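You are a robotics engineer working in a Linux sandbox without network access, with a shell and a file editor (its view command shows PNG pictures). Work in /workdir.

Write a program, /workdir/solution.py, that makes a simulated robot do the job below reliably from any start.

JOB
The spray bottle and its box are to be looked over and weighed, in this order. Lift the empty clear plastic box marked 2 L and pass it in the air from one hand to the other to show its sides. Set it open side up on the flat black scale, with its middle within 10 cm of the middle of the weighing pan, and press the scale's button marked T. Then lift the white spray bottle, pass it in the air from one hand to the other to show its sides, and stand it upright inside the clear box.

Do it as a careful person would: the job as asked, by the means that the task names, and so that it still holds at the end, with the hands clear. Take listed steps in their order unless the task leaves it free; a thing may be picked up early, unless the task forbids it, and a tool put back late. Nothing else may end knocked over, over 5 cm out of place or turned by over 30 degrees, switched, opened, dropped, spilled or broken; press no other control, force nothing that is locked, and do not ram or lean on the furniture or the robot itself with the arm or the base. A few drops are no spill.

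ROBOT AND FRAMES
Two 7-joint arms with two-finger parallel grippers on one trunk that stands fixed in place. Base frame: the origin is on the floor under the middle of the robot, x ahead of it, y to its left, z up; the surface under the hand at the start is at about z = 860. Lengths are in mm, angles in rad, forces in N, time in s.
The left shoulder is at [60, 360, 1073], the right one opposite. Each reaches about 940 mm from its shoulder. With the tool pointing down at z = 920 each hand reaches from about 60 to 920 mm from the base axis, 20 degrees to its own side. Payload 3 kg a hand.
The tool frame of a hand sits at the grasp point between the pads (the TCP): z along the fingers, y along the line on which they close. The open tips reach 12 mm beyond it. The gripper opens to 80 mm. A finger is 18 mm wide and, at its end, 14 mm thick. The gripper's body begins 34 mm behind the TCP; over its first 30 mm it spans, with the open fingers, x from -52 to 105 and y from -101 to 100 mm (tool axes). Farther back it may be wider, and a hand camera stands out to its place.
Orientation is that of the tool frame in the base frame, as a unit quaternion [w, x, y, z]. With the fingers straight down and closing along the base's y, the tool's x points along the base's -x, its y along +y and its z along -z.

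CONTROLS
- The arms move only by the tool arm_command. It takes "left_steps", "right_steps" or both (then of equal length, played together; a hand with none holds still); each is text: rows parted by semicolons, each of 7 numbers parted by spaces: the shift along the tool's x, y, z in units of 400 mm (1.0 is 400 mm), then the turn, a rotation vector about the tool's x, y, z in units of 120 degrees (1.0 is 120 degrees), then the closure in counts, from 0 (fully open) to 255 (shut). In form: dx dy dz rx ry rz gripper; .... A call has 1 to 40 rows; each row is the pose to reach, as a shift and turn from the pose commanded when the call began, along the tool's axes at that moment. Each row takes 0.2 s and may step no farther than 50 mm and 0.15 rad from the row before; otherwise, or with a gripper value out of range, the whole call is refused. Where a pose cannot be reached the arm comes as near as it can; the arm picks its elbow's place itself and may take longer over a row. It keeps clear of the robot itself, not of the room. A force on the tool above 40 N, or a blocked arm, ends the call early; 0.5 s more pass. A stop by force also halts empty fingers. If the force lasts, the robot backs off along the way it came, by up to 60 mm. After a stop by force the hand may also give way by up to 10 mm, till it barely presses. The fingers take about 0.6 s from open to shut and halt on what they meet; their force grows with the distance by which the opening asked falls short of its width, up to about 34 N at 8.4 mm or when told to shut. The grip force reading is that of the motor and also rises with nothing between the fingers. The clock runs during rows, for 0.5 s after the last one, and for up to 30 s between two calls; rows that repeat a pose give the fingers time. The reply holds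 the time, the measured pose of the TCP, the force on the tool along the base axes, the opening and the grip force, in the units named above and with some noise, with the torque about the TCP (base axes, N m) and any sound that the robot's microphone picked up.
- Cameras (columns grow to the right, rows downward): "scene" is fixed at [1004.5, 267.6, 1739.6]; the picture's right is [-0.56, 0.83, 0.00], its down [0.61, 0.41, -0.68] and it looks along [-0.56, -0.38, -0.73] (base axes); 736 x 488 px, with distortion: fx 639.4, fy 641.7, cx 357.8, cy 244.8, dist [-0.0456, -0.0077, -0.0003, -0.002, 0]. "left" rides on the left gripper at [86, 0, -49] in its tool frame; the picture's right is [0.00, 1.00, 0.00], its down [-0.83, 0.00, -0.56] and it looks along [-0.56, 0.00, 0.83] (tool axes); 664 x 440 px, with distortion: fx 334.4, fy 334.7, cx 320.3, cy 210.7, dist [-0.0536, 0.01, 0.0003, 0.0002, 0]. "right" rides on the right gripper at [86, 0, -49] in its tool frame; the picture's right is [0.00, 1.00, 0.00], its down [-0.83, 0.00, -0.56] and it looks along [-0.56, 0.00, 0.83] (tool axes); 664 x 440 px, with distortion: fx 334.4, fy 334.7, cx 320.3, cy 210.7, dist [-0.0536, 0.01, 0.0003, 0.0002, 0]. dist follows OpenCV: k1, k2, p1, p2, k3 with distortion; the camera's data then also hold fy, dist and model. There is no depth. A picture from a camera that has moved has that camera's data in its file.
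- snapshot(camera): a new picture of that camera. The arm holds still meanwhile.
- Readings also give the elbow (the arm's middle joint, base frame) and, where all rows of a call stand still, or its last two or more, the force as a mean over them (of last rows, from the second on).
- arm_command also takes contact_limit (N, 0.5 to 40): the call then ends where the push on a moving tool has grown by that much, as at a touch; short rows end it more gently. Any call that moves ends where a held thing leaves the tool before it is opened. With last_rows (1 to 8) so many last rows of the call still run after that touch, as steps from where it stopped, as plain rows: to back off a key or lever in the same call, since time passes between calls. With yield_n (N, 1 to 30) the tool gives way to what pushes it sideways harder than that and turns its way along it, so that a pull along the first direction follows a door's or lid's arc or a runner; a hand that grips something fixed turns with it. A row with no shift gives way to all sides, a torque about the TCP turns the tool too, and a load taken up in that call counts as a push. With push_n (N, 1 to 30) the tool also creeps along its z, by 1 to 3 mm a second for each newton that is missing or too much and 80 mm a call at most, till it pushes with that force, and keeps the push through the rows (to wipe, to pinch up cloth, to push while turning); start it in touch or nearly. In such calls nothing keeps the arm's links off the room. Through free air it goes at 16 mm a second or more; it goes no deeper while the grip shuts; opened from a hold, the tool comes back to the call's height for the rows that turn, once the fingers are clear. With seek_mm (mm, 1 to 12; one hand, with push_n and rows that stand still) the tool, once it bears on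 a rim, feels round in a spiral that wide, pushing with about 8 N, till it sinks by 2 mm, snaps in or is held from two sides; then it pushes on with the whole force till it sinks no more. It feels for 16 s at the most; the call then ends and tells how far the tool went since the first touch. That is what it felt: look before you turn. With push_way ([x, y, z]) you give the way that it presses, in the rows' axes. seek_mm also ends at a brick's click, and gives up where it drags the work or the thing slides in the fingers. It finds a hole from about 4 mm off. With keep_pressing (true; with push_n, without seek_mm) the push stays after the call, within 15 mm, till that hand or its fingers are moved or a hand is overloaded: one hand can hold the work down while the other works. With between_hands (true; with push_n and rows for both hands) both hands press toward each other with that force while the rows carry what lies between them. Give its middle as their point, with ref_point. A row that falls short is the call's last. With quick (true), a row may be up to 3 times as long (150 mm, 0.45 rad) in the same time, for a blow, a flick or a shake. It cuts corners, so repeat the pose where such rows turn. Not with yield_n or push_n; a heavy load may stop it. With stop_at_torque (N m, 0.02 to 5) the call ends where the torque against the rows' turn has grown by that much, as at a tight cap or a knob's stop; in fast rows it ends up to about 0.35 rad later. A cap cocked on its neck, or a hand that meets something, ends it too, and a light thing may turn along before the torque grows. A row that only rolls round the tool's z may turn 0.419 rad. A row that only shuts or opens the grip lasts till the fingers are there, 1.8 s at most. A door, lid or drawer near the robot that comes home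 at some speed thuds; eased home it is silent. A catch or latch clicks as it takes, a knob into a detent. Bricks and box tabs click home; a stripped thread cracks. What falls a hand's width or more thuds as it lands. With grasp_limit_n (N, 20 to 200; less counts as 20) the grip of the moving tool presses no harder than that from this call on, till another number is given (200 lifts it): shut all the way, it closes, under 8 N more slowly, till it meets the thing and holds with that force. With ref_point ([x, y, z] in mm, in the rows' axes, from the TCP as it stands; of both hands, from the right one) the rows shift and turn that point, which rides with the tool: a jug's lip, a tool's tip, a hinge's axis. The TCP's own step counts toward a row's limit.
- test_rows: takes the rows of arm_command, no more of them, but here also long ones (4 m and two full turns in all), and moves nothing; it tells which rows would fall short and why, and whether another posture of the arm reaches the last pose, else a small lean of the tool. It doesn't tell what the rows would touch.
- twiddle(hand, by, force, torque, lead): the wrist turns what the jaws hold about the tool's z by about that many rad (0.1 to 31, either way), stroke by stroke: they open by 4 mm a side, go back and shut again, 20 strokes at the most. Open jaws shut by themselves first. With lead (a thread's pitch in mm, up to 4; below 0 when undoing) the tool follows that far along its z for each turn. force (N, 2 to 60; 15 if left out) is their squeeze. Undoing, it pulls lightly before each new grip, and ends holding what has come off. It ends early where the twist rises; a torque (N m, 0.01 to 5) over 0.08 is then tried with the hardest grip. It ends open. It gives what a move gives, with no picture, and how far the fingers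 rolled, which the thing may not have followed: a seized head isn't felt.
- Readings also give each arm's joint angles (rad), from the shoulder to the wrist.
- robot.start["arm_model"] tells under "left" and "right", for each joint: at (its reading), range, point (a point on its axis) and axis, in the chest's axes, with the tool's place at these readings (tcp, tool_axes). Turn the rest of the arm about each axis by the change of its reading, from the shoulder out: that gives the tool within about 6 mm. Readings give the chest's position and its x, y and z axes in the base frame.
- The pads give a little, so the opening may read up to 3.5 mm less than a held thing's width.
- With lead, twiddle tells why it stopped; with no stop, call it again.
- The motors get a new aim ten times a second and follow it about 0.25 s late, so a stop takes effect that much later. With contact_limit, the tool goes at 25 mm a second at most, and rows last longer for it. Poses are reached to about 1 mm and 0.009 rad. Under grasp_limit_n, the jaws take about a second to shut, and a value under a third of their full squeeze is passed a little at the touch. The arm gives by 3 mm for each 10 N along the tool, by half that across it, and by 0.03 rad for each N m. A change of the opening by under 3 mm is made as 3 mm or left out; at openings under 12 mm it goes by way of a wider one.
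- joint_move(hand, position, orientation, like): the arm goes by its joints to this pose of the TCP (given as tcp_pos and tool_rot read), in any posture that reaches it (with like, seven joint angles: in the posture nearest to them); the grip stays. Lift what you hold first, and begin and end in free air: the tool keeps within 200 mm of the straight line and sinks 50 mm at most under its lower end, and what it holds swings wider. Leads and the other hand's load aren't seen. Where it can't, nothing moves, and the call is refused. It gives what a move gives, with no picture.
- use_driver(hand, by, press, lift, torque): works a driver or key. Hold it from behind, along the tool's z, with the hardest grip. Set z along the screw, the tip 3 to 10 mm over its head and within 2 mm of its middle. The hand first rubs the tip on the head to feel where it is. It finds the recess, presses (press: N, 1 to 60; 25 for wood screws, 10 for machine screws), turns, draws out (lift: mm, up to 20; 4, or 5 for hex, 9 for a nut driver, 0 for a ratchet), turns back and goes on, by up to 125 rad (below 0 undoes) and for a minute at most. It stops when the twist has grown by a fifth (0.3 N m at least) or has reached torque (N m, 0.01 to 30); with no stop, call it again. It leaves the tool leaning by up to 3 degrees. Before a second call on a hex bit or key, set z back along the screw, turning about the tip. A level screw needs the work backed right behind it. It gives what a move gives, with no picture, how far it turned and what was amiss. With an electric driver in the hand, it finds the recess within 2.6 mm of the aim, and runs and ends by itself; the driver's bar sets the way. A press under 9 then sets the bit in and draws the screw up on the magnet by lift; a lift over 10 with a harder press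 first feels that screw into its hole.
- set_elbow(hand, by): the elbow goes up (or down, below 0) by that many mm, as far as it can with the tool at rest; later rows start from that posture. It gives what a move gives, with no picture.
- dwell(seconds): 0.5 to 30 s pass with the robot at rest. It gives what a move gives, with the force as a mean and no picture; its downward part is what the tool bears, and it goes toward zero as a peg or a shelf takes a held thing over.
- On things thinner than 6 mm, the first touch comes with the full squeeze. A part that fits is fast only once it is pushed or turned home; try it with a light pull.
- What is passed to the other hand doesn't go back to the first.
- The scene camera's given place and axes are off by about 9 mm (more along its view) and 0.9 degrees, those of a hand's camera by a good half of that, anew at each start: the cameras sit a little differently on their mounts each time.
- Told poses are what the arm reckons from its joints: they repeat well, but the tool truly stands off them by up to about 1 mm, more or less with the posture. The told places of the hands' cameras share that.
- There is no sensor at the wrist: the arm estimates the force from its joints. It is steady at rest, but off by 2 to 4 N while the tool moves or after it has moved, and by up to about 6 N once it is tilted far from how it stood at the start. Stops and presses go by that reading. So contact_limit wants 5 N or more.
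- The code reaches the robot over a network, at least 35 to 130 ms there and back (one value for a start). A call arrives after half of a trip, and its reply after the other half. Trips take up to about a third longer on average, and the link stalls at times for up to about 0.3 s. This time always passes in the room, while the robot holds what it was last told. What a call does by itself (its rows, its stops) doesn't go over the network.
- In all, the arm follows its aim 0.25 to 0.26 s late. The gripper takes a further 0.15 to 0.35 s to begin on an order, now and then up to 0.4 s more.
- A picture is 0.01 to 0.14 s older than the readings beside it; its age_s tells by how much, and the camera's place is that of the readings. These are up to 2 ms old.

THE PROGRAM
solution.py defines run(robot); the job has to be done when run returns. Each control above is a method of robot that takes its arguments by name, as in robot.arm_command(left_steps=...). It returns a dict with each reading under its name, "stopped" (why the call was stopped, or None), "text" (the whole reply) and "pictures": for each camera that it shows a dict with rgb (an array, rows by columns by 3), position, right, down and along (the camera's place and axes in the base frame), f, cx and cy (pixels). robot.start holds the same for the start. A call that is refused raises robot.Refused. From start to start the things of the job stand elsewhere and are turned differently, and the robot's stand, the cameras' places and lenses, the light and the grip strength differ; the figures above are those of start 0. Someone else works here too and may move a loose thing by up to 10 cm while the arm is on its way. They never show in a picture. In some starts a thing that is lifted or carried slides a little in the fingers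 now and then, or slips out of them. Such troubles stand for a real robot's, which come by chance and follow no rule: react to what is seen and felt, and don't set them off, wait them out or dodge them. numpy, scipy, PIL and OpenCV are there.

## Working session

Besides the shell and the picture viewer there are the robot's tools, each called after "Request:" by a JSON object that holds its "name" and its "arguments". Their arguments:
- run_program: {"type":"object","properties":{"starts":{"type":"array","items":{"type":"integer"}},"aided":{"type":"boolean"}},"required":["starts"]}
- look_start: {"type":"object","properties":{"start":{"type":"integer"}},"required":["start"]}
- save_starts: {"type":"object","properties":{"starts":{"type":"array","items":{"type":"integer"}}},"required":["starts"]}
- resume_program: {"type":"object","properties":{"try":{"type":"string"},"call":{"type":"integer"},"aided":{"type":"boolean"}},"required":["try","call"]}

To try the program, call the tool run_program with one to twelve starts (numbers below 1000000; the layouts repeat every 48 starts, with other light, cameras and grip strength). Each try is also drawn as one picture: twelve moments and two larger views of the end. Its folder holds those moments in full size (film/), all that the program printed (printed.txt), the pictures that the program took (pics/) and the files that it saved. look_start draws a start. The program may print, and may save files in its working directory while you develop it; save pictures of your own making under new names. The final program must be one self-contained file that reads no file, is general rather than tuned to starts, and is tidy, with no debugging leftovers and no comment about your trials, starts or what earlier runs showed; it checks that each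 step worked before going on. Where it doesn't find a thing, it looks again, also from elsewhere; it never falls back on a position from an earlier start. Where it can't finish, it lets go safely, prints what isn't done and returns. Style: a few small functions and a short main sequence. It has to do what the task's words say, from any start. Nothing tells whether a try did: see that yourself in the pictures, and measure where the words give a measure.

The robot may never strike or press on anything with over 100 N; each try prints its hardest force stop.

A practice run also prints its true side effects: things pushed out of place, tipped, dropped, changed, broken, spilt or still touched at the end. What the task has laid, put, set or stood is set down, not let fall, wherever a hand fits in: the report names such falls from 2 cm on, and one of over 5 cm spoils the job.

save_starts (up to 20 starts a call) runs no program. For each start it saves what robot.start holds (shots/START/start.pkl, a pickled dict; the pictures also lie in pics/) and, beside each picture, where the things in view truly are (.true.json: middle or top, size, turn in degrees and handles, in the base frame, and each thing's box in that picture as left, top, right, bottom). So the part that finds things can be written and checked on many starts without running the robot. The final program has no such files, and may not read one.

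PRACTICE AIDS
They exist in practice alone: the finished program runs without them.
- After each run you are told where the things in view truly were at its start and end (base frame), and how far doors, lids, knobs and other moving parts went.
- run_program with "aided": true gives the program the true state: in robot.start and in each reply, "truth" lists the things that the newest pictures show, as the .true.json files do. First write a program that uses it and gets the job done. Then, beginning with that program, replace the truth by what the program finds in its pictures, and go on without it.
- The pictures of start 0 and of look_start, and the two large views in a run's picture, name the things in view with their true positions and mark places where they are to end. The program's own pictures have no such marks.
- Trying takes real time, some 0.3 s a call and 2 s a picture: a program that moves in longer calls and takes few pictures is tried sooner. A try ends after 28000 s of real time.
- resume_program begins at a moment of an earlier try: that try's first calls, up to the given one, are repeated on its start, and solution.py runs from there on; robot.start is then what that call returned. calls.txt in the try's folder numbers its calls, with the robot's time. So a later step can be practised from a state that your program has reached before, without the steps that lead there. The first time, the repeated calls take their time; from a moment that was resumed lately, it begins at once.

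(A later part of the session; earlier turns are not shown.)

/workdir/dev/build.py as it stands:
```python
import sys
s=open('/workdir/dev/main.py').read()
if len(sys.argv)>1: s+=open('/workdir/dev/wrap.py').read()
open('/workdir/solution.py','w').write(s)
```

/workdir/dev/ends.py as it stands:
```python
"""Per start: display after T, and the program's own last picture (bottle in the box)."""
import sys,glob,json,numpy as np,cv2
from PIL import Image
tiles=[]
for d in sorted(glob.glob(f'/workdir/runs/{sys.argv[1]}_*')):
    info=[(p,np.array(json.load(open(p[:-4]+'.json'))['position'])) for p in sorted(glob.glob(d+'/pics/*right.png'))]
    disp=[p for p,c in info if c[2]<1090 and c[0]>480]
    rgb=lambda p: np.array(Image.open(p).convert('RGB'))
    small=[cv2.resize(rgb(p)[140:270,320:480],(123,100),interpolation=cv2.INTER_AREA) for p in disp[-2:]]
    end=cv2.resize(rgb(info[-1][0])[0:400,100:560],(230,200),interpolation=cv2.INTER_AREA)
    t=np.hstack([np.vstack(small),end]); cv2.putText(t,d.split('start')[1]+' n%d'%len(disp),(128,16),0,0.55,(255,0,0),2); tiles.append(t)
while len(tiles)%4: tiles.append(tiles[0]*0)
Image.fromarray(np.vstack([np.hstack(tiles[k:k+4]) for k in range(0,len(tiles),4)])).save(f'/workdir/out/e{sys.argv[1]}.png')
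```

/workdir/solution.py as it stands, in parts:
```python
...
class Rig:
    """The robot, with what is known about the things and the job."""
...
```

View /workdir/out/e084.png

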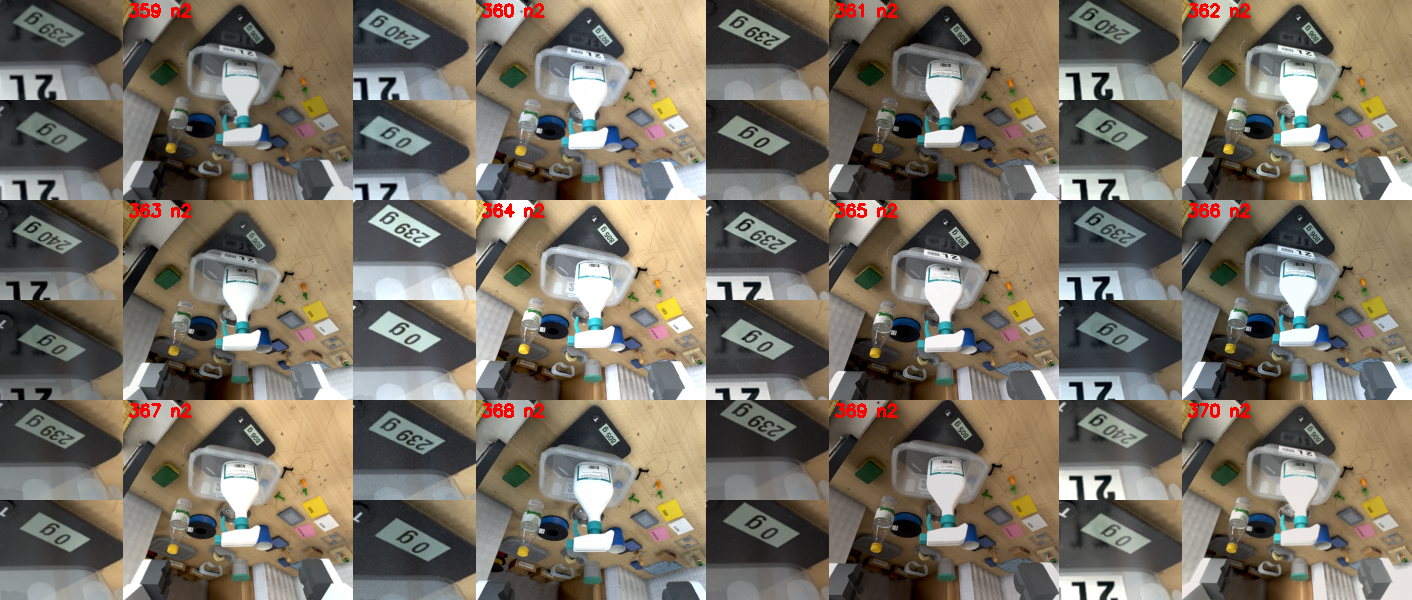

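Request:
{"name": "run_program", "arguments": {"starts": [371,372,373,374,375,376,377,378,379,380,381,382]}}

```text
start 371: the program ran to its end; ended at 239 s after 113 calls; force stops 0; side effects: none; picture: runs/085_start371/film.png
truly, at the start (base frame, mm): finished parts box middle [569.0, 344.0, 901.0], turned 88.0 degrees; bench scale pan top [833.0, -100.0, 878.0], turned -90.0 degrees; bench scale tare button middle [729.0, -155.0, 879.0], slid to -0.0 (shut 0.0, open 2.0); spray bottle middle [603.0, -73.0, 995.0], turned 160.0 degrees; tray top [569.0, 344.0, 864.0], turned 88.0 degrees; spray bottle trigger middle [638.0, -86.0, 1085.0], turned to -0.0 degrees (shut 0.0, open 20.0); filament scrap middle [733.0, -228.0, 861.0], turned -60.0 degrees; thick printed peg middle [705.0, 155.0, 875.0], turned -90.0 degrees; printed peg middle [720.0, 205.0, 875.0], turned -90.0 degrees; index card middle [730.0, 335.0, 861.0], turned -94.0 degrees; bench scale middle [815.0, -100.0, 869.0], turned -90.0 degrees; printed hook middle [731.0, 84.0, 864.0], turned -140.0 degrees
truly, at the end (base frame, mm): finished parts box middle [839.0, -66.0, 919.0], turned 126.0 degrees; bench scale pan top [833.0, -100.0, 878.0], turned -90.0 degrees; bench scale tare button middle [729.0, -155.0, 879.0], slid to -0.0 (shut 0.0, open 2.0); spray bottle middle [830.0, -53.0, 1017.0], turned 134.0 degrees; tray top [839.0, -66.0, 882.0], turned 126.0 degrees
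truly, parts that move: bench scale tare button slides from 0 (shut) to 2 (open) mm: -0 at the start, -0 to 2 on the way, -0 at the end; spray bottle trigger turns from 0 (shut) to 20 (open) degrees: -0 at the start, -0 to -0 on the way, -0 at the end; printer file button slides from 0 (shut) to 2 (open) mm: -0 at the start, -0 to -0 on the way, -0 at the end; printer heat button slides from 0 (shut) to 2 (open) mm: -0 at the start, -0 to -0 on the way, -0 at the end; print bed slides from -32 (shut) to 32 (open) mm: 0 at the start, 0 to 0 on the way, 0 at the end; print head slides from 0 (shut) to 100 (open) mm: 90 at the start, 90 to 90 on the way, 90 at the end; printer power switch turns from -11 (shut) to 11 (open) degrees: -11 at the start, -11 to -11 on the way, -11 at the end; printer print button slides from 0 (shut) to 2 (open) mm: -0 at the start, -0 to -0 on the way, -0 at the end
Done: the bottle stands in the tared box on the scale.

start 372: the program ran to its end; ended at 239 s after 111 calls; force stops 0; side effects: none; picture: runs/085_start372/film.png
truly, at the start (base frame, mm): finished parts box middle [500.0, 170.0, 901.0], turned -98.0 degrees; bench scale pan top [833.0, -200.0, 878.0], turned -90.0 degrees; bench scale tare button middle [729.0, -255.0, 879.0], slid to -0.0 (shut 0.0, open 2.0); spray bottle middle [464.0, -159.0, 995.0], turned -112.0 degrees; tray top [500.0, 170.0, 864.0], turned -98.0 degrees; spray bottle trigger middle [477.0, -125.0, 1085.0], turned to -0.0 degrees (shut 0.0, open 20.0); printed peg middle [720.0, 105.0, 875.0], turned -90.0 degrees; index card middle [730.0, 235.0, 861.0], turned -94.0 degrees; thick printed peg middle [705.0, 55.0, 875.0], turned -90.0 degrees; filament scrap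 middle [733.0, -328.0, 861.0], turned -60.0 degrees; printed base plate middle [835.0, 215.0, 866.0], turned -86.0 degrees; printed hook middle [801.0, 71.0, 864.0], turned -65.0 degrees; index card middle [735.0, 385.0, 861.0], turned -87.0 degrees; printed hook middle [731.0, -16.0, 864.0], turned -140.0 degrees; printer file button middle [802.0, -494.0, 889.0], slid to -0.0 (shut 0.0, open 2.0); index card middle [840.0, 380.0, 861.0], turned -97.0 degrees
truly, at the end (base frame, mm): finished parts box middle [840.0, -167.0, 919.0], turned -54.0 degrees; bench scale pan top [833.0, -200.0, 878.0], turned -90.0 degrees; bench scale tare button middle [729.0, -255.0, 879.0], slid to -0.0 (shut 0.0, open 2.0); spray bottle middle [831.0, -152.0, 1017.0], turned 134.0 degrees; tray top [840.0, -167.0, 882.0], turned -54.0 degrees
truly, parts that move: bench scale tare button slides from 0 (shut) to 2 (open) mm: -0 at the start, -0 to 2 on the way, -0 at the end; spray bottle trigger turns from 0 (shut) to 20 (open) degrees: -0 at the start, -0 to -0 on the way, -0 at the end; printer file button slides from 0 (shut) to 2 (open) mm: -0 at the start, -0 to -0 on the way, -0 at the end; printer heat button slides from 0 (shut) to 2 (open) mm: -0 at the start, -0 to -0 on the way, -0 at the end; printer print button slides from 0 (shut) to 2 (open) mm: -0 at the start, -0 to -0 on the way, -0 at the end; print head slides from 0 (shut) to 100 (open) mm: 90 at the start, 90 to 90 on the way, 90 at the end; print bed slides from -32 (shut) to 32 (open) mm: 0 at the start, 0 to 0 on the way, 0 at the end; printer spool turns from 0 (shut) to 360 (open) degrees: -0 at the start, -0 to -0 on the way, -0 at the end
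Done: the bottle stands in the tared box on the scale.

start 373: the program ran to its end; ended at 244 s after 113 calls; force stops 0; side effects: none; picture: runs/085_start373/film.png
truly, at the start (base frame, mm): finished parts box middle [494.0, 48.0, 901.0], turned 99.0 degrees; bench scale pan top [783.0, -200.0, 878.0], turned -90.0 degrees; bench scale tare button middle [679.0, -255.0, 879.0], slid to -0.0 (shut 0.0, open 2.0); spray bottle middle [433.0, -239.0, 995.0], turned -71.0 degrees; tray top [494.0, 48.0, 864.0], turned 99.0 degrees; spray bottle trigger middle [421.0, -204.0, 1085.0], turned to -0.0 degrees (shut 0.0, open 20.0); thick printed peg middle [655.0, 55.0, 875.0], turned -90.0 degrees; printed peg middle [670.0, 105.0, 875.0], turned -90.0 degrees; filament scrap middle [683.0, -328.0, 861.0], turned -60.0 degrees; index card middle [680.0, 235.0, 861.0], turned -94.0 degrees; printed hook middle [681.0, -16.0, 864.0], turned -140.0 degrees; printer file button middle [752.0, -494.0, 889.0], slid to -0.0 (shut 0.0, open 2.0); printed hook middle [751.0, 71.0, 864.0], turned -65.0 degrees; printer heat button middle [752.0, -526.0, 889.0], slid to -0.0 (shut 0.0, open 2.0); printed base plate middle [785.0, 215.0, 866.0], turned -86.0 degrees; bench scale middle [765.0, -200.0, 869.0], turned -90.0 degrees
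truly, at the end (base frame, mm): finished parts box middle [790.0, -165.0, 919.0], turned 127.0 degrees; bench scale pan top [783.0, -200.0, 878.0], turned -90.0 degrees; bench scale tare button middle [679.0, -255.0, 879.0], slid to -0.0 (shut 0.0, open 2.0); spray bottle middle [781.0, -151.0, 1017.0], turned 135.0 degrees; tray top [790.0, -165.0, 882.0], turned 127.0 degrees
truly, parts that move: bench scale tare button slides from 0 (shut) to 2 (open) mm: -0 at the start, -0 to 2 on the way, -0 at the end; spray bottle trigger turns from 0 (shut) to 20 (open) degrees: -0 at the start, -0 to -0 on the way, -0 at the end; printer file button slides from 0 (shut) to 2 (open) mm: -0 at the start, -0 to -0 on the way, -0 at the end; printer heat button slides from 0 (shut) to 2 (open) mm: -0 at the start, -0 to -0 on the way, -0 at the end; printer print button slides from 0 (shut) to 2 (open) mm: -0 at the start, -0 to -0 on the way, -0 at the end; print head slides from 0 (shut) to 100 (open) mm: 90 at the start, 90 to 90 on the way, 90 at the end; printer spool turns from 0 (shut) to 360 (open) degrees: -0 at the start, -0 to -0 on the way, -0 at the end; printer power switch turns from -11 (shut) to 11 (open) degrees: -11 at the start, -11 to -11 on the way, -11 at the end
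Done: the bottle stands in the tared box on the scale.

start 374: the program ran to its end; ended at 292 s after 141 calls; force stops 0; side effects: none; picture: runs/085_start374/film.png
truly, at the start (base frame, mm): finished parts box middle [533.0, 133.0, 901.0], turned 92.0 degrees; bench scale pan top [783.0, -150.0, 878.0], turned -90.0 degrees; bench scale tare button middle [679.0, -205.0, 879.0], slid to -0.0 (shut 0.0, open 2.0); spray bottle middle [438.0, -109.0, 995.0], turned -61.0 degrees; tray top [533.0, 133.0, 864.0], turned 92.0 degrees; spray bottle trigger middle [420.0, -77.0, 1085.0], turned to -0.0 degrees (shut 0.0, open 20.0); filament scrap middle [683.0, -278.0, 861.0], turned -60.0 degrees; print head middle [891.0, -452.0, 1080.0], slid to 90.0 (shut 0.0, open 100.0); printer file button middle [752.0, -444.0, 889.0], slid to -0.0 (shut 0.0, open 2.0); bench scale middle [765.0, -150.0, 869.0], turned -90.0 degrees; thick printed peg middle [655.0, 105.0, 875.0], turned -90.0 degrees; printed peg middle [670.0, 155.0, 875.0], turned -90.0 degrees; printer spool middle [958.0, -450.0, 1138.0], turned to -0.0 degrees (shut 0.0, open 360.0); printer heat button middle [752.0, -476.0, 889.0], slid to -0.0 (shut 0.0, open 2.0); print bed middle [870.0, -450.0, 933.0], slid to 0.0 (shut -32.0, open 32.0); printer print button middle [752.0, -508.0, 889.0], slid to -0.0 (shut 0.0, open 2.0)
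truly, at the end (base frame, mm): finished parts box middle [789.0, -116.0, 919.0], turned 126.0 degrees; bench scale pan top [783.0, -150.0, 878.0], turned -90.0 degrees; bench scale tare button middle [679.0, -205.0, 879.0], slid to -0.0 (shut 0.0, open 2.0); spray bottle middle [780.0, -100.0, 1017.0], turned 134.0 degrees; tray top [789.0, -116.0, 882.0], turned 126.0 degrees
truly, parts that move: bench scale tare button slides from 0 (shut) to 2 (open) mm: -0 at the start, -0 to 2 on the way, -0 at the end; spray bottle trigger turns from 0 (shut) to 20 (open) degrees: -0 at the start, -0 to -0 on the way, -0 at the end; print head slides from 0 (shut) to 100 (open) mm: 90 at the start, 90 to 90 on the way, 90 at the end; printer file button slides from 0 (shut) to 2 (open) mm: -0 at the start, -0 to -0 on the way, -0 at the end; printer spool turns from 0 (shut) to 360 (open) degrees: -0 at the start, -0 to -0 on the way, -0 at the end; printer heat button slides from 0 (shut) to 2 (open) mm: -0 at the start, -0 to -0 on the way, -0 at the end; print bed slides from -32 (shut) to 32 (open) mm: 0 at the start, 0 to 0 on the way, 0 at the end; printer print button slides from 0 (shut) to 2 (open) mm: -0 at the start, -0 to -0 on the way, -0 at the end
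Trouble while trying to pass the box from the left hand to the right: the box has tipped in the left hand
Done: the bottle stands in the tared box on the scale.

start 375: the program ran to its end; ended at 231 s after 112 calls; force stops 0; side effects: none; picture: runs/085_start375/film.png
truly, at the start (base frame, mm): finished parts box middle [538.0, 108.0, 901.0], turned 6.0 degrees; bench scale pan top [833.0, -150.0, 878.0], turned -90.0 degrees; bench scale tare button middle [729.0, -205.0, 879.0], slid to -0.0 (shut 0.0, open 2.0); spray bottle middle [595.0, -169.0, 995.0], turned 144.0 degrees; tray top [538.0, 108.0, 864.0], turned 6.0 degrees; spray bottle trigger middle [625.0, -191.0, 1085.0], turned to -0.0 degrees (shut 0.0, open 20.0); printed peg middle [720.0, 155.0, 875.0], turned -90.0 degrees; thick printed peg middle [705.0, 105.0, 875.0], turned -90.0 degrees; index card middle [730.0, 285.0, 861.0], turned -94.0 degrees; printed hook middle [731.0, 34.0, 864.0], turned -140.0 degrees; printed hook middle [801.0, 121.0, 864.0], turned -65.0 degrees; printed base plate middle [835.0, 265.0, 866.0], turned -86.0 degrees; index card middle [735.0, 435.0, 861.0], turned -87.0 degrees; printed test cube middle [810.0, 15.0, 870.0], turned -75.0 degrees; index card middle [840.0, 430.0, 861.0], turned -97.0 degrees; filament scrap middle [733.0, -278.0, 861.0], turned -60.0 degrees
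truly, at the end (base frame, mm): finished parts box middle [838.0, -114.0, 919.0], turned 126.0 degrees; bench scale pan top [833.0, -150.0, 878.0], turned -90.0 degrees; bench scale tare button middle [729.0, -205.0, 879.0], slid to -0.0 (shut 0.0, open 2.0); spray bottle middle [829.0, -98.0, 1017.0], turned 134.0 degrees; tray top [838.0, -114.0, 882.0], turned 126.0 degrees
truly, parts that move: bench scale tare button slides from 0 (shut) to 2 (open) mm: -0 at the start, -0 to 2 on the way, -0 at the end; spray bottle trigger turns from 0 (shut) to 20 (open) degrees: -0 at the start, -0 to -0 on the way, -0 at the end; printer file button slides from 0 (shut) to 2 (open) mm: -0 at the start, -0 to -0 on the way, -0 at the end; print head slides from 0 (shut) to 100 (open) mm: 90 at the start, 90 to 90 on the way, 90 at the end; print bed slides from -32 (shut) to 32 (open) mm: 0 at the start, 0 to 0 on the way, 0 at the end; printer spool turns from 0 (shut) to 360 (open) degrees: -0 at the start, -0 to -0 on the way, -0 at the end; printer power switch turns from -11 (shut) to 11 (open) degrees: -11 at the start, -11 to -11 on the way, -11 at the end; printer print button slides from 0 (shut) to 2 (open) mm: -0 at the start, -0 to -0 on the way, -0 at the end
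Done: the bottle stands in the tared box on the scale.

start 376: the program ran to its end; ended at 227 s after 110 calls; force stops 1, the hardest at 40 N; side effects: none; picture: runs/085_start376/film.png
truly, at the start (base frame, mm): finished parts box middle [425.0, 220.0, 901.0], turned -85.0 degrees; bench scale pan top [733.0, -100.0, 878.0], turned -90.0 degrees; bench scale tare button middle [629.0, -155.0, 879.0], slid to -0.0 (shut 0.0, open 2.0); spray bottle middle [470.0, -171.0, 995.0], turned 88.0 degrees; tray top [425.0, 220.0, 864.0], turned -85.0 degrees; spray bottle trigger middle [469.0, -207.0, 1085.0], turned to -0.0 degrees (shut 0.0, open 20.0); thick printed peg middle [605.0, 155.0, 875.0], turned -90.0 degrees; filament scrap middle [633.0, -228.0, 861.0], turned -60.0 degrees; printed peg middle [620.0, 205.0, 875.0], turned -90.0 degrees; printed hook middle [701.0, 171.0, 864.0], turned -65.0 degrees; printed hook middle [631.0, 84.0, 864.0], turned -140.0 degrees; bench scale middle [715.0, -100.0, 869.0], turned -90.0 degrees; index card middle [630.0, 335.0, 861.0], turned -94.0 degrees; printed test cube middle [710.0, 65.0, 870.0], turned -75.0 degrees; printed base plate middle [735.0, 315.0, 866.0], turned -86.0 degrees; print head middle [841.0, -402.0, 1080.0], slid to 90.0 (shut 0.0, open 100.0)
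truly, at the end (base frame, mm): finished parts box middle [737.0, -65.0, 919.0], turned -54.0 degrees; bench scale tare button middle [629.0, -155.0, 879.0], slid to -0.0 (shut 0.0, open 2.0); spray bottle middle [729.0, -49.0, 1017.0], turned 134.0 degrees; tray top [737.0, -65.0, 882.0], turned -54.0 degrees
truly, parts that move: bench scale tare button slides from 0 (shut) to 2 (open) mm: -0 at the start, -0 to 0.7 on the way, -0 at the end; spray bottle trigger turns from 0 (shut) to 20 (open) degrees: -0 at the start, -0 to -0 on the way, -0 at the end; print head slides from 0 (shut) to 100 (open) mm: 90 at the start, 90 to 90 on the way, 90 at the end; printer file button slides from 0 (shut) to 2 (open) mm: -0 at the start, -0 to -0 on the way, -0 at the end; printer heat button slides from 0 (shut) to 2 (open) mm: -0 at the start, -0 to -0 on the way, -0 at the end; printer spool turns from 0 (shut) to 360 (open) degrees: -0 at the start, -0 to -0 on the way, -0 at the end; printer print button slides from 0 (shut) to 2 (open) mm: -0 at the start, -0 to -0 on the way, -0 at the end; printer power switch turns from -11 (shut) to 11 (open) degrees: -11 at the start, -11 to -11 on the way, -11 at the end
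Done: the bottle stands in the tared box on the scale.

start 377: the program ran to its end; ended at 233 s after 113 calls; force stops 0; side effects: none; picture: runs/085_start377/film.png
truly, at the start (base frame, mm): finished parts box middle [510.0, 115.0, 901.0], turned -80.0 degrees; bench scale pan top [783.0, -150.0, 878.0], turned -90.0 degrees; bench scale tare button middle [679.0, -205.0, 879.0], slid to -0.0 (shut 0.0, open 2.0); spray bottle middle [574.0, -307.0, 995.0], turned 121.0 degrees; tray top [510.0, 115.0, 864.0], turned -80.0 degrees; spray bottle trigger middle [593.0, -339.0, 1085.0], turned to -0.0 degrees (shut 0.0, open 20.0); thick printed peg middle [655.0, 105.0, 875.0], turned -90.0 degrees; printed peg middle [670.0, 155.0, 875.0], turned -90.0 degrees; printed hook middle [681.0, 34.0, 864.0], turned -140.0 degrees; printed hook middle [751.0, 121.0, 864.0], turned -65.0 degrees; printed test cube middle [760.0, 15.0, 870.0], turned -75.0 degrees; index card middle [680.0, 285.0, 861.0], turned -94.0 degrees; printed base plate middle [785.0, 265.0, 866.0], turned -86.0 degrees; filament scrap middle [683.0, -278.0, 861.0], turned -60.0 degrees; washer middle [905.0, 45.0, 875.0], turned -90.0 degrees; bench scale middle [765.0, -150.0, 869.0], turned -90.0 degrees
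truly, at the end (base frame, mm): finished parts box middle [791.0, -118.0, 919.0], turned -55.0 degrees; bench scale pan top [783.0, -150.0, 878.0], turned -90.0 degrees; bench scale tare button middle [679.0, -205.0, 879.0], slid to -0.0 (shut 0.0, open 2.0); spray bottle middle [780.0, -102.0, 1017.0], turned 134.0 degrees; tray top [791.0, -118.0, 882.0], turned -55.0 degrees
truly, parts that move: bench scale tare button slides from 0 (shut) to 2 (open) mm: -0 at the start, -0 to 2 on the way, -0 at the end; spray bottle trigger turns from 0 (shut) to 20 (open) degrees: -0 at the start, -0 to -0 on the way, -0 at the end; print head slides from 0 (shut) to 100 (open) mm: 90 at the start, 90 to 90 on the way, 90 at the end; printer spool turns from 0 (shut) to 360 (open) degrees: -0 at the start, -0 to -0 on the way, -0 at the end; printer file button slides from 0 (shut) to 2 (open) mm: -0 at the start, -0 to -0 on the way, -0 at the end; print bed slides from -32 (shut) to 32 (open) mm: 0 at the start, 0 to 0 on the way, 0 at the end; printer carriage slides from -55 (shut) to 30 (open) mm: 0 at the start, 0 to 0 on the way, 0 at the end; printer print button slides from 0 (shut) to 2 (open) mm: -0 at the start, -0 to -0 on the way, -0 at the end
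Done: the bottle stands in the tared box on the scale.

start 378: the program ran to its end; ended at 250 s after 114 calls; force stops 0; side effects: none; picture: runs/085_start378/film.png
truly, at the start (base frame, mm): finished parts box middle [537.0, 294.0, 901.0], turned 156.0 degrees; bench scale pan top [833.0, -200.0, 878.0], turned -90.0 degrees; bench scale tare button middle [729.0, -255.0, 879.0], slid to -0.0 (shut 0.0, open 2.0); spray bottle middle [588.0, 80.0, 995.0], turned -133.0 degrees; tray top [537.0, 294.0, 864.0], turned 156.0 degrees; spray bottle trigger middle [613.0, 107.0, 1085.0], turned to -0.0 degrees (shut 0.0, open 20.0); bench scale middle [815.0, -200.0, 869.0], turned -90.0 degrees; printed peg middle [720.0, 105.0, 875.0], turned -90.0 degrees; index card middle [730.0, 235.0, 861.0], turned -94.0 degrees; thick printed peg middle [705.0, 55.0, 875.0], turned -90.0 degrees; filament scrap middle [733.0, -328.0, 861.0], turned -60.0 degrees; printed hook middle [731.0, -16.0, 864.0], turned -140.0 degrees; printed test cube middle [810.0, -35.0, 870.0], turned -75.0 degrees; index card middle [735.0, 385.0, 861.0], turned -87.0 degrees; printed base plate middle [835.0, 215.0, 866.0], turned -86.0 degrees; printed hook middle [801.0, 71.0, 864.0], turned -65.0 degrees
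truly, at the end (base frame, mm): finished parts box middle [840.0, -166.0, 919.0], turned 126.0 degrees; bench scale pan top [833.0, -200.0, 878.0], turned -90.0 degrees; bench scale tare button middle [729.0, -255.0, 879.0], slid to -0.0 (shut 0.0, open 2.0); spray bottle middle [829.0, -151.0, 1017.0], turned 134.0 degrees; tray top [840.0, -166.0, 882.0], turned 126.0 degrees
truly, parts that move: bench scale tare button slides from 0 (shut) to 2 (open) mm: -0 at the start, -0 to 2 on the way, -0 at the end; spray bottle trigger turns from 0 (shut) to 20 (open) degrees: -0 at the start, -0 to -0 on the way, -0 at the end; print head slides from 0 (shut) to 100 (open) mm: 90 at the start, 90 to 90 on the way, 90 at the end; printer file button slides from 0 (shut) to 2 (open) mm: -0 at the start, -0 to -0 on the way, -0 at the end; print bed slides from -32 (shut) to 32 (open) mm: 0 at the start, 0 to 0 on the way, 0 at the end; printer heat button slides from 0 (shut) to 2 (open) mm: -0 at the start, -0 to -0 on the way, -0 at the end; printer spool turns from 0 (shut) to 360 (open) degrees: -0 at the start, -0 to -0 on the way, -0 at the end; printer print button slides from 0 (shut) to 2 (open) mm: -0 at the start, -0 to -0 on the way, -0 at the end
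Done: the bottle stands in the tared box on the scale.

start 379: the program ran to its end; ended at 239 s after 111 calls; force stops 0; side effects: none; picture: runs/085_start379/film.png
truly, at the start (base frame, mm): finished parts box middle [447.0, 189.0, 901.0], turned -86.0 degrees; bench scale pan top [733.0, -200.0, 878.0], turned -90.0 degrees; bench scale tare button middle [629.0, -255.0, 879.0], slid to -0.0 (shut 0.0, open 2.0); spray bottle middle [420.0, -129.0, 995.0], turned -128.0 degrees; tray top [447.0, 189.0, 864.0], turned -86.0 degrees; spray bottle trigger middle [443.0, -100.0, 1085.0], turned to -0.0 degrees (shut 0.0, open 20.0); filament scrap middle [633.0, -328.0, 861.0], turned -60.0 degrees; bench scale middle [715.0, -200.0, 869.0], turned -90.0 degrees; print head middle [841.0, -502.0, 1080.0], slid to 90.0 (shut 0.0, open 100.0); printer file button middle [702.0, -494.0, 889.0], slid to -0.0 (shut 0.0, open 2.0); printer heat button middle [702.0, -526.0, 889.0], slid to -0.0 (shut 0.0, open 2.0); filament scrap middle [809.0, -302.0, 861.0], turned 20.0 degrees; print bed middle [820.0, -500.0, 933.0], slid to 0.0 (shut -32.0, open 32.0); printer print button middle [702.0, -558.0, 889.0], slid to -0.0 (shut 0.0, open 2.0); printer carriage middle [840.0, -483.0, 923.0], slid to 0.0 (shut -55.0, open 30.0); small filament printer middle [829.0, -500.0, 1030.0], turned -90.0 degrees
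truly, at the end (base frame, mm): finished parts box middle [738.0, -167.0, 919.0], turned -54.0 degrees; bench scale pan top [733.0, -200.0, 878.0], turned -90.0 degrees; bench scale tare button middle [629.0, -255.0, 879.0], slid to -0.0 (shut 0.0, open 2.0); spray bottle middle [726.0, -150.0, 1017.0], turned 134.0 degrees; tray top [738.0, -167.0, 882.0], turned -54.0 degrees; spray bottle trigger middle [752.0, -177.0, 1107.0], turned to -0.0 degrees (shut 0.0, open 20.0)
truly, parts that move: bench scale tare button slides from 0 (shut) to 2 (open) mm: -0 at the start, -0 to 2 on the way, -0 at the end; spray bottle trigger turns from 0 (shut) to 20 (open) degrees: -0 at the start, -0 to -0 on the way, -0 at the end; print head slides from 0 (shut) to 100 (open) mm: 90 at the start, 90 to 90 on the way, 90 at the end; printer file button slides from 0 (shut) to 2 (open) mm: -0 at the start, -0 to -0 on the way, -0 at the end; printer heat button slides from 0 (shut) to 2 (open) mm: -0 at the start, -0 to -0 on the way, -0 at the end; print bed slides from -32 (shut) to 32 (open) mm: 0 at the start, 0 to 0 on the way, 0 at the end; printer print button slides from 0 (shut) to 2 (open) mm: -0 at the start, -0 to -0 on the way, -0 at the end; printer carriage slides from -55 (shut) to 30 (open) mm: 0 at the start, 0 to 0 on the way, 0 at the end
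Done: the bottle stands in the tared box on the scale.

start 380: the program ran to its end; ended at 299 s after 144 calls; force stops 0; side effects: none; picture: runs/085_start380/film.png
truly, at the start (base frame, mm): finished parts box middle [506.0, 124.0, 901.0], turned 76.0 degrees; bench scale pan top [783.0, -150.0, 878.0], turned -90.0 degrees; bench scale tare button middle [679.0, -205.0, 879.0], slid to -0.0 (shut 0.0, open 2.0); spray bottle middle [547.0, -181.0, 995.0], turned 119.0 degrees; tray top [506.0, 124.0, 864.0], turned 76.0 degrees; spray bottle trigger middle [565.0, -213.0, 1085.0], turned to -0.0 degrees (shut 0.0, open 20.0); printed peg middle [670.0, 155.0, 875.0], turned -90.0 degrees; thick printed peg middle [655.0, 105.0, 875.0], turned -90.0 degrees; index card middle [680.0, 285.0, 861.0], turned -94.0 degrees; filament scrap middle [683.0, -278.0, 861.0], turned -60.0 degrees; printed hook middle [751.0, 121.0, 864.0], turned -65.0 degrees; printed base plate middle [785.0, 265.0, 866.0], turned -86.0 degrees; printed hook middle [681.0, 34.0, 864.0], turned -140.0 degrees; index card middle [685.0, 435.0, 861.0], turned -87.0 degrees; bench scale middle [765.0, -150.0, 869.0], turned -90.0 degrees; printed test cube middle [760.0, 15.0, 870.0], turned -75.0 degrees
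truly, at the end (base frame, mm): finished parts box middle [788.0, -117.0, 919.0], turned 126.0 degrees; bench scale pan top [783.0, -150.0, 878.0], turned -90.0 degrees; bench scale tare button middle [679.0, -205.0, 879.0], slid to -0.0 (shut 0.0, open 2.0); spray bottle middle [780.0, -103.0, 1017.0], turned 135.0 degrees; tray top [788.0, -117.0, 882.0], turned 126.0 degrees
truly, parts that move: bench scale tare button slides from 0 (shut) to 2 (open) mm: -0 at the start, -0 to 2 on the way, -0 at the end; spray bottle trigger turns from 0 (shut) to 20 (open) degrees: -0 at the start, -0 to -0 on the way, -0 at the end; printer file button slides from 0 (shut) to 2 (open) mm: -0 at the start, -0 to -0 on the way, -0 at the end; print head slides from 0 (shut) to 100 (open) mm: 90 at the start, 90 to 90 on the way, 90 at the end; printer spool turns from 0 (shut) to 360 (open) degrees: -0 at the start, -0 to -0 on the way, -0 at the end; printer power switch turns from -11 (shut) to 11 (open) degrees: -11 at the start, -11 to -11 on the way, -11 at the end; print bed slides from -32 (shut) to 32 (open) mm: 0 at the start, 0 to 0 on the way, 0 at the end; printer carriage slides from -55 (shut) to 30 (open) mm: 0 at the start, 0 to 0 on the way, 0 at the end
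Trouble while trying to set the box on the scale: the box has tipped in the right hand
Done: the bottle stands in the tared box on the scale.

start 381: the program ran to its end; ended at 241 s after 113 calls; force stops 0; side effects: none; picture: runs/085_start381/film.png
truly, at the start (base frame, mm): finished parts box middle [425.0, 103.0, 901.0], turned 103.0 degrees; bench scale pan top [733.0, -100.0, 878.0], turned -90.0 degrees; bench scale tare button middle [629.0, -155.0, 879.0], slid to -0.0 (shut 0.0, open 2.0); spray bottle middle [444.0, -282.0, 995.0], turned 155.0 degrees; tray top [425.0, 103.0, 864.0], turned 103.0 degrees; spray bottle trigger middle [478.0, -297.0, 1085.0], turned to -0.0 degrees (shut 0.0, open 20.0); filament scrap middle [633.0, -228.0, 861.0], turned -60.0 degrees; thick printed peg middle [605.0, 155.0, 875.0], turned -90.0 degrees; printer file button middle [702.0, -394.0, 889.0], slid to -0.0 (shut 0.0, open 2.0); printed hook middle [631.0, 84.0, 864.0], turned -140.0 degrees; printed peg middle [620.0, 205.0, 875.0], turned -90.0 degrees; print head middle [841.0, -402.0, 1080.0], slid to 90.0 (shut 0.0, open 100.0); printer heat button middle [702.0, -426.0, 889.0], slid to -0.0 (shut 0.0, open 2.0); printed test cube middle [710.0, 65.0, 870.0], turned -75.0 degrees; bench scale middle [715.0, -100.0, 869.0], turned -90.0 degrees; printed hook middle [701.0, 171.0, 864.0], turned -65.0 degrees
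truly, at the end (base frame, mm): finished parts box middle [739.0, -68.0, 919.0], turned 126.0 degrees; bench scale tare button middle [629.0, -155.0, 879.0], slid to -0.0 (shut 0.0, open 2.0); spray bottle middle [727.0, -53.0, 1017.0], turned 134.0 degrees; tray top [739.0, -68.0, 882.0], turned 126.0 degrees
truly, parts that move: bench scale tare button slides from 0 (shut) to 2 (open) mm: -0 at the start, -0 to 2 on the way, -0 at the end; spray bottle trigger turns from 0 (shut) to 20 (open) degrees: -0 at the start, -0 to -0 on the way, -0 at the end; printer file button slides from 0 (shut) to 2 (open) mm: -0 at the start, -0 to -0 on the way, -0 at the end; print head slides from 0 (shut) to 100 (open) mm: 90 at the start, 90 to 90 on the way, 90 at the end; printer heat button slides from 0 (shut) to 2 (open) mm: -0 at the start, -0 to -0 on the way, -0 at the end; printer spool turns from 0 (shut) to 360 (open) degrees: -0 at the start, -0 to -0 on the way, -0 at the end; printer power switch turns from -11 (shut) to 11 (open) degrees: -11 at the start, -11 to -11 on the way, -11 at the end; print bed slides from -32 (shut) to 32 (open) mm: 0 at the start, 0 to 0 on the way, 0 at the end
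Done: the bottle stands in the tared box on the scale.

start 382: the program ran to its end; ended at 241 s after 112 calls; force stops 0; side effects: none; picture: runs/085_start382/film.png
truly, at the start (base frame, mm): finished parts box middle [445.0, 38.0, 901.0], turned 90.0 degrees; bench scale pan top [783.0, -200.0, 878.0], turned -90.0 degrees; bench scale tare button middle [679.0, -255.0, 879.0], slid to -0.0 (shut 0.0, open 2.0); spray bottle middle [452.0, -302.0, 995.0], turned -63.0 degrees; tray top [445.0, 38.0, 864.0], turned 90.0 degrees; spray bottle trigger middle [435.0, -269.0, 1085.0], turned to -0.0 degrees (shut 0.0, open 20.0); printed peg middle [670.0, 105.0, 875.0], turned -90.0 degrees; thick printed peg middle [655.0, 55.0, 875.0], turned -90.0 degrees; index card middle [680.0, 235.0, 861.0], turned -94.0 degrees; printed hook middle [751.0, 71.0, 864.0], turned -65.0 degrees; printed hook middle [681.0, -16.0, 864.0], turned -140.0 degrees; printed base plate middle [785.0, 215.0, 866.0], turned -86.0 degrees; filament scrap middle [683.0, -328.0, 861.0], turned -60.0 degrees; print head middle [891.0, -501.0, 1080.0], slid to 90.0 (shut 0.0, open 100.0); printed test cube middle [760.0, -35.0, 870.0], turned -75.0 degrees; printer file button middle [752.0, -494.0, 889.0], slid to -0.0 (shut 0.0, open 2.0)
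truly, at the end (base frame, mm): finished parts box middle [789.0, -166.0, 919.0], turned 126.0 degrees; bench scale pan top [783.0, -200.0, 878.0], turned -90.0 degrees; bench scale tare button middle [679.0, -255.0, 879.0], slid to -0.0 (shut 0.0, open 2.0); spray bottle middle [782.0, -150.0, 1017.0], turned 134.0 degrees; tray top [789.0, -166.0, 882.0], turned 126.0 degrees
truly, parts that move: bench scale tare button slides from 0 (shut) to 2 (open) mm: -0 at the start, -0 to 2 on the way, -0 at the end; spray bottle trigger turns from 0 (shut) to 20 (open) degrees: -0 at the start, -0 to -0 on the way, -0 at the end; print head slides from 0 (shut) to 100 (open) mm: 90 at the start, 90 to 90 on the way, 90 at the end; printer file button slides from 0 (shut) to 2 (open) mm: -0 at the start, -0 to -0 on the way, -0 at the end; printer heat button slides from 0 (shut) to 2 (open) mm: -0 at the start, -0 to -0 on the way, -0 at the end; printer print button slides from 0 (shut) to 2 (open) mm: -0 at the start, -0 to -0 on the way, -0 at the end; printer power switch turns from -11 (shut) to 11 (open) degrees: -11 at the start, -11 to -11 on the way, -11 at the end; print bed slides from -32 (shut) to 32 (open) mm: 0 at the start, 0 to 0 on the way, 0 at the end
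Done: the bottle stands in the tared box on the scale.
```

```bash
cd /workdir; python3 dev/ends.py 085; ls runs/085_start376 runs/085_start376/pics | head -80; sed -n 60,80p runs/085_start376/calls.txt | cut -c1-260
```

```text
runs/085_start376:
calls.txt
film
film.png
pics
printed.txt
solution.py

runs/085_start376/pics:
000_left.json
000_left.png
000_right.json
000_right.png
000_scene.json
000_scene.png
003_left.json
003_left.png
004_right.json
004_right.png
007_left.json
007_left.png
008_right.json
008_right.png
010_left.json
010_left.png
011_right.json
011_right.png
014_left.json
014_left.png
015_right.json
015_right.png
018_right.json
018_right.png
020_right.json
020_right.png
022_right.json
022_right.png
026_right.json
026_right.png
028_right.json
028_right.png
038_right.json
038_right.png
042_right.json
042_right.png
044_right.json
044_right.png
046_right.json
046_right.png
050_left.json
050_left.png
058_right.json
058_right.png
070_left.json
070_left.png
077_left.json
077_left.png
082_left.json
082_left.png
086_right.json
086_right.png
091_right.json
091_right.png
096_right.json
096_right.png
098_right.json
098_right.png
101_right.json
101_right.png
104_right.json
104_right.png
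106_right.json
106_right.png
111_left.json
111_left.png
123_right.json
123_right.png
126_right.json
126_right.png
128_right.json
60 122.9 s arm_command
61 123.0 s snapshot
62 127.1 s arm_command
63 130.1 s arm_command
64 132.5 s arm_command
65 132.6 s snapshot
66 135.6 s arm_command
67 139.6 s arm_command
68 139.7 s snapshot
69 144.6 s arm_command
70 147.5 s arm_command
71 149.5 s arm_command
72 149.6 s snapshot
73 152.4 s arm_command
74 155.2 s arm_command
75 157.6 s arm_command
76 157.7 s snapshot
77 159.6 s arm_command
78 159.7 s snapshot
79 161.6 s arm_command
80 161.7 s snapshot
```

View /workdir/out/e085.png

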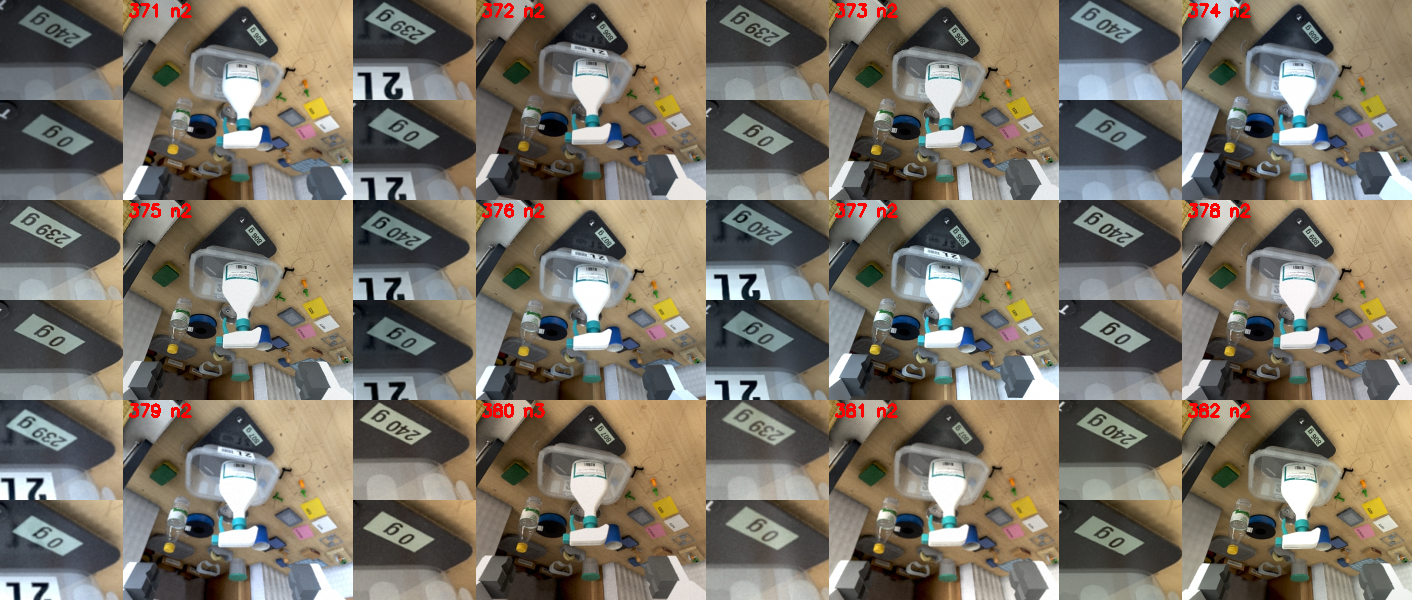

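```bash
cd /workdir && cat runs/085_start376/printed.txt | head; sed -n 66,74p runs/085_start376/calls.txt; python3 dev/build.py dev && cat >> solution.py <<'E'

_s1=Rig.send
def _s2(s,paths,**o):
    try: return _s1(s,paths,**o)
    finally:
        if _ST['step']=='press_tare' or 'force on the tool' in (s.state['stopped'] or ''): print('   TEXT',_ST['step'],s.state['stopped'],s.state['right_contact_force'],s.state['right_wrist_torque'],s.state['right_tcp_pos'])
Rig.send=_s2
E
```

```text
Done: the bottle stands in the tared box on the scale.
66 135.6 s arm_command
67 139.6 s arm_command
68 139.7 s snapshot
69 144.6 s arm_command
70 147.5 s arm_command
71 149.5 s arm_command
72 149.6 s snapshot
73 152.4 s arm_command
74 155.2 s arm_command
```

Request:
{"name": "run_program", "arguments": {"starts": [376], "aided": true}}

```text
start 376: the program ran to its end; ended at 230 s after 110 calls; force stops 0; side effects: none; picture: runs/086_start376/film.png
truly, at the start (base frame, mm): finished parts box middle [425.0, 220.0, 901.0], turned -85.0 degrees; bench scale pan top [733.0, -100.0, 878.0], turned -90.0 degrees; bench scale tare button middle [629.0, -155.0, 879.0], slid to -0.0 (shut 0.0, open 2.0); spray bottle middle [470.0, -171.0, 995.0], turned 88.0 degrees; tray top [425.0, 220.0, 864.0], turned -85.0 degrees; spray bottle trigger middle [469.0, -207.0, 1085.0], turned to -0.0 degrees (shut 0.0, open 20.0); thick printed peg middle [605.0, 155.0, 875.0], turned -90.0 degrees; filament scrap middle [633.0, -228.0, 861.0], turned -60.0 degrees; printed peg middle [620.0, 205.0, 875.0], turned -90.0 degrees; printed hook middle [701.0, 171.0, 864.0], turned -65.0 degrees; printed hook middle [631.0, 84.0, 864.0], turned -140.0 degrees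; bench scale middle [715.0, -100.0, 869.0], turned -90.0 degrees; index card middle [630.0, 335.0, 861.0], turned -94.0 degrees; printed test cube middle [710.0, 65.0, 870.0], turned -75.0 degrees; printed base plate middle [735.0, 315.0, 866.0], turned -86.0 degrees; print head middle [841.0, -402.0, 1080.0], slid to 90.0 (shut 0.0, open 100.0)
truly, at the end (base frame, mm): finished parts box middle [740.0, -65.0, 919.0], turned -54.0 degrees; bench scale tare button middle [629.0, -155.0, 879.0], slid to -0.0 (shut 0.0, open 2.0); spray bottle middle [731.0, -49.0, 1017.0], turned 134.0 degrees; tray top [740.0, -65.0, 882.0], turned -54.0 degrees
truly, parts that move: bench scale tare button slides from 0 (shut) to 2 (open) mm: -0 at the start, -0 to 2 on the way, -0 at the end; spray bottle trigger turns from 0 (shut) to 20 (open) degrees: -0 at the start, -0 to -0 on the way, -0 at the end; print head slides from 0 (shut) to 100 (open) mm: 90 at the start, 90 to 90 on the way, 90 at the end; printer file button slides from 0 (shut) to 2 (open) mm: -0 at the start, -0 to -0 on the way, -0 at the end; printer heat button slides from 0 (shut) to 2 (open) mm: -0 at the start, -0 to -0 on the way, -0 at the end; printer spool turns from 0 (shut) to 360 (open) degrees: -0 at the start, -0 to -0 on the way, -0 at the end; printer print button slides from 0 (shut) to 2 (open) mm: -0 at the start, -0 to -0 on the way, -0 at the end; printer power switch turns from -11 (shut) to 11 (open) degrees: -11 at the start, -11 to -11 on the way, -11 at the end
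```

```bash
cd /workdir && grep -A14 'STEP press_tare' runs/086_start376/printed.txt | cut -c1-260; cat > solution.py <<'E'
def run(robot):
    s=robot.start
    print(s.get('stopped')); print(s.get('text','')[:1500])
    print({k:s[k] for k in s if k.startswith('right_')})
    print([t for t in s.get('truth',[]) if 'tare' in t['name'] or 'parts box' in t['name']])
    r=robot.snapshot(camera='right'); r=robot.snapshot(camera='scene')
    print([t for t in r.get('truth',[]) if 'tare' in t['name'] or 'parts box' in t['name']])
E
```

```text
STEP press_tare
  r 139.9 [ 599 -176 1002] e1/0.8 Fz 0.4 op 0.0 q 0.2 0.0 0.1 2.4 0.3 0.4 -0.6  
   TEXT press_tare None [1.6, 1.2, 0.4] [-0.11, 0.08, -0.03] [599.4, -176.5, 1001.8]
FIT v22 scale (734 -96 860 y1 t0.0) -> (735 -102 860 y0 t0.0) q0.69/0.35 true [733.0, -100.0, 878.0] ERR [ 1.9 -2.1 -0. ]
  r 145.0 [ 634 -155  903] e1/0.8 Fz 3.0 op 0.0 q 0.2 0.3 0.2 2.2 0.3 0.2 -0.6 14 
   TEXT press_tare None [0.0, -0.9, 3.0] [-0.16, 0.08, 0.16] [634.3, -154.8, 902.9]
  r 148.0 [ 634 -155  893] e3/0.8 Fz 9.3 op 0.0 q 0.2 0.4 0.2 2.2 0.3 0.2 -0.6 18 
  HEARD : click
   TEXT press_tare None [-1.4, -0.3, 9.3] [-0.18, 0.2, 0.21] [633.9, -154.9, 892.8]
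  r 150.0 [ 600 -180  998] e5/0.3 Fz -0.7 op 0.0 q 0.2 0.0 0.2 2.4 0.3 0.4 -0.6  
   TEXT press_tare None [0.2, 0.6, -0.7] [-0.06, 0.08, -0.13] [599.7, -180.3, 997.6]
FIT v23 scale (735 -102 860 y0 t0.0) -> (734 -102 860 y0 t0.0) q0.72/0.37 true [733.0, -100.0, 878.0] ERR [ 1.4 -1.8 -0. ]
  r 152.9 [ 600 -179 1271] e2/0.0 Fz -0.2 op 0.0 q 0.1 -0.2 0.1 1.9 0.2 1.1 -0.4  
   TEXT press_tare None [1.0, 1.5, -0.2] [-0.25, 0.11, -0.15] [599.8, -178.7, 1270.9]
  r 155.7 [ 440 -368 1302] e4/0.6 Fz -0.1 op 80.0 q -0.0 -0.5 0.0 2.0 -0.0 1.7 -0.0  
```

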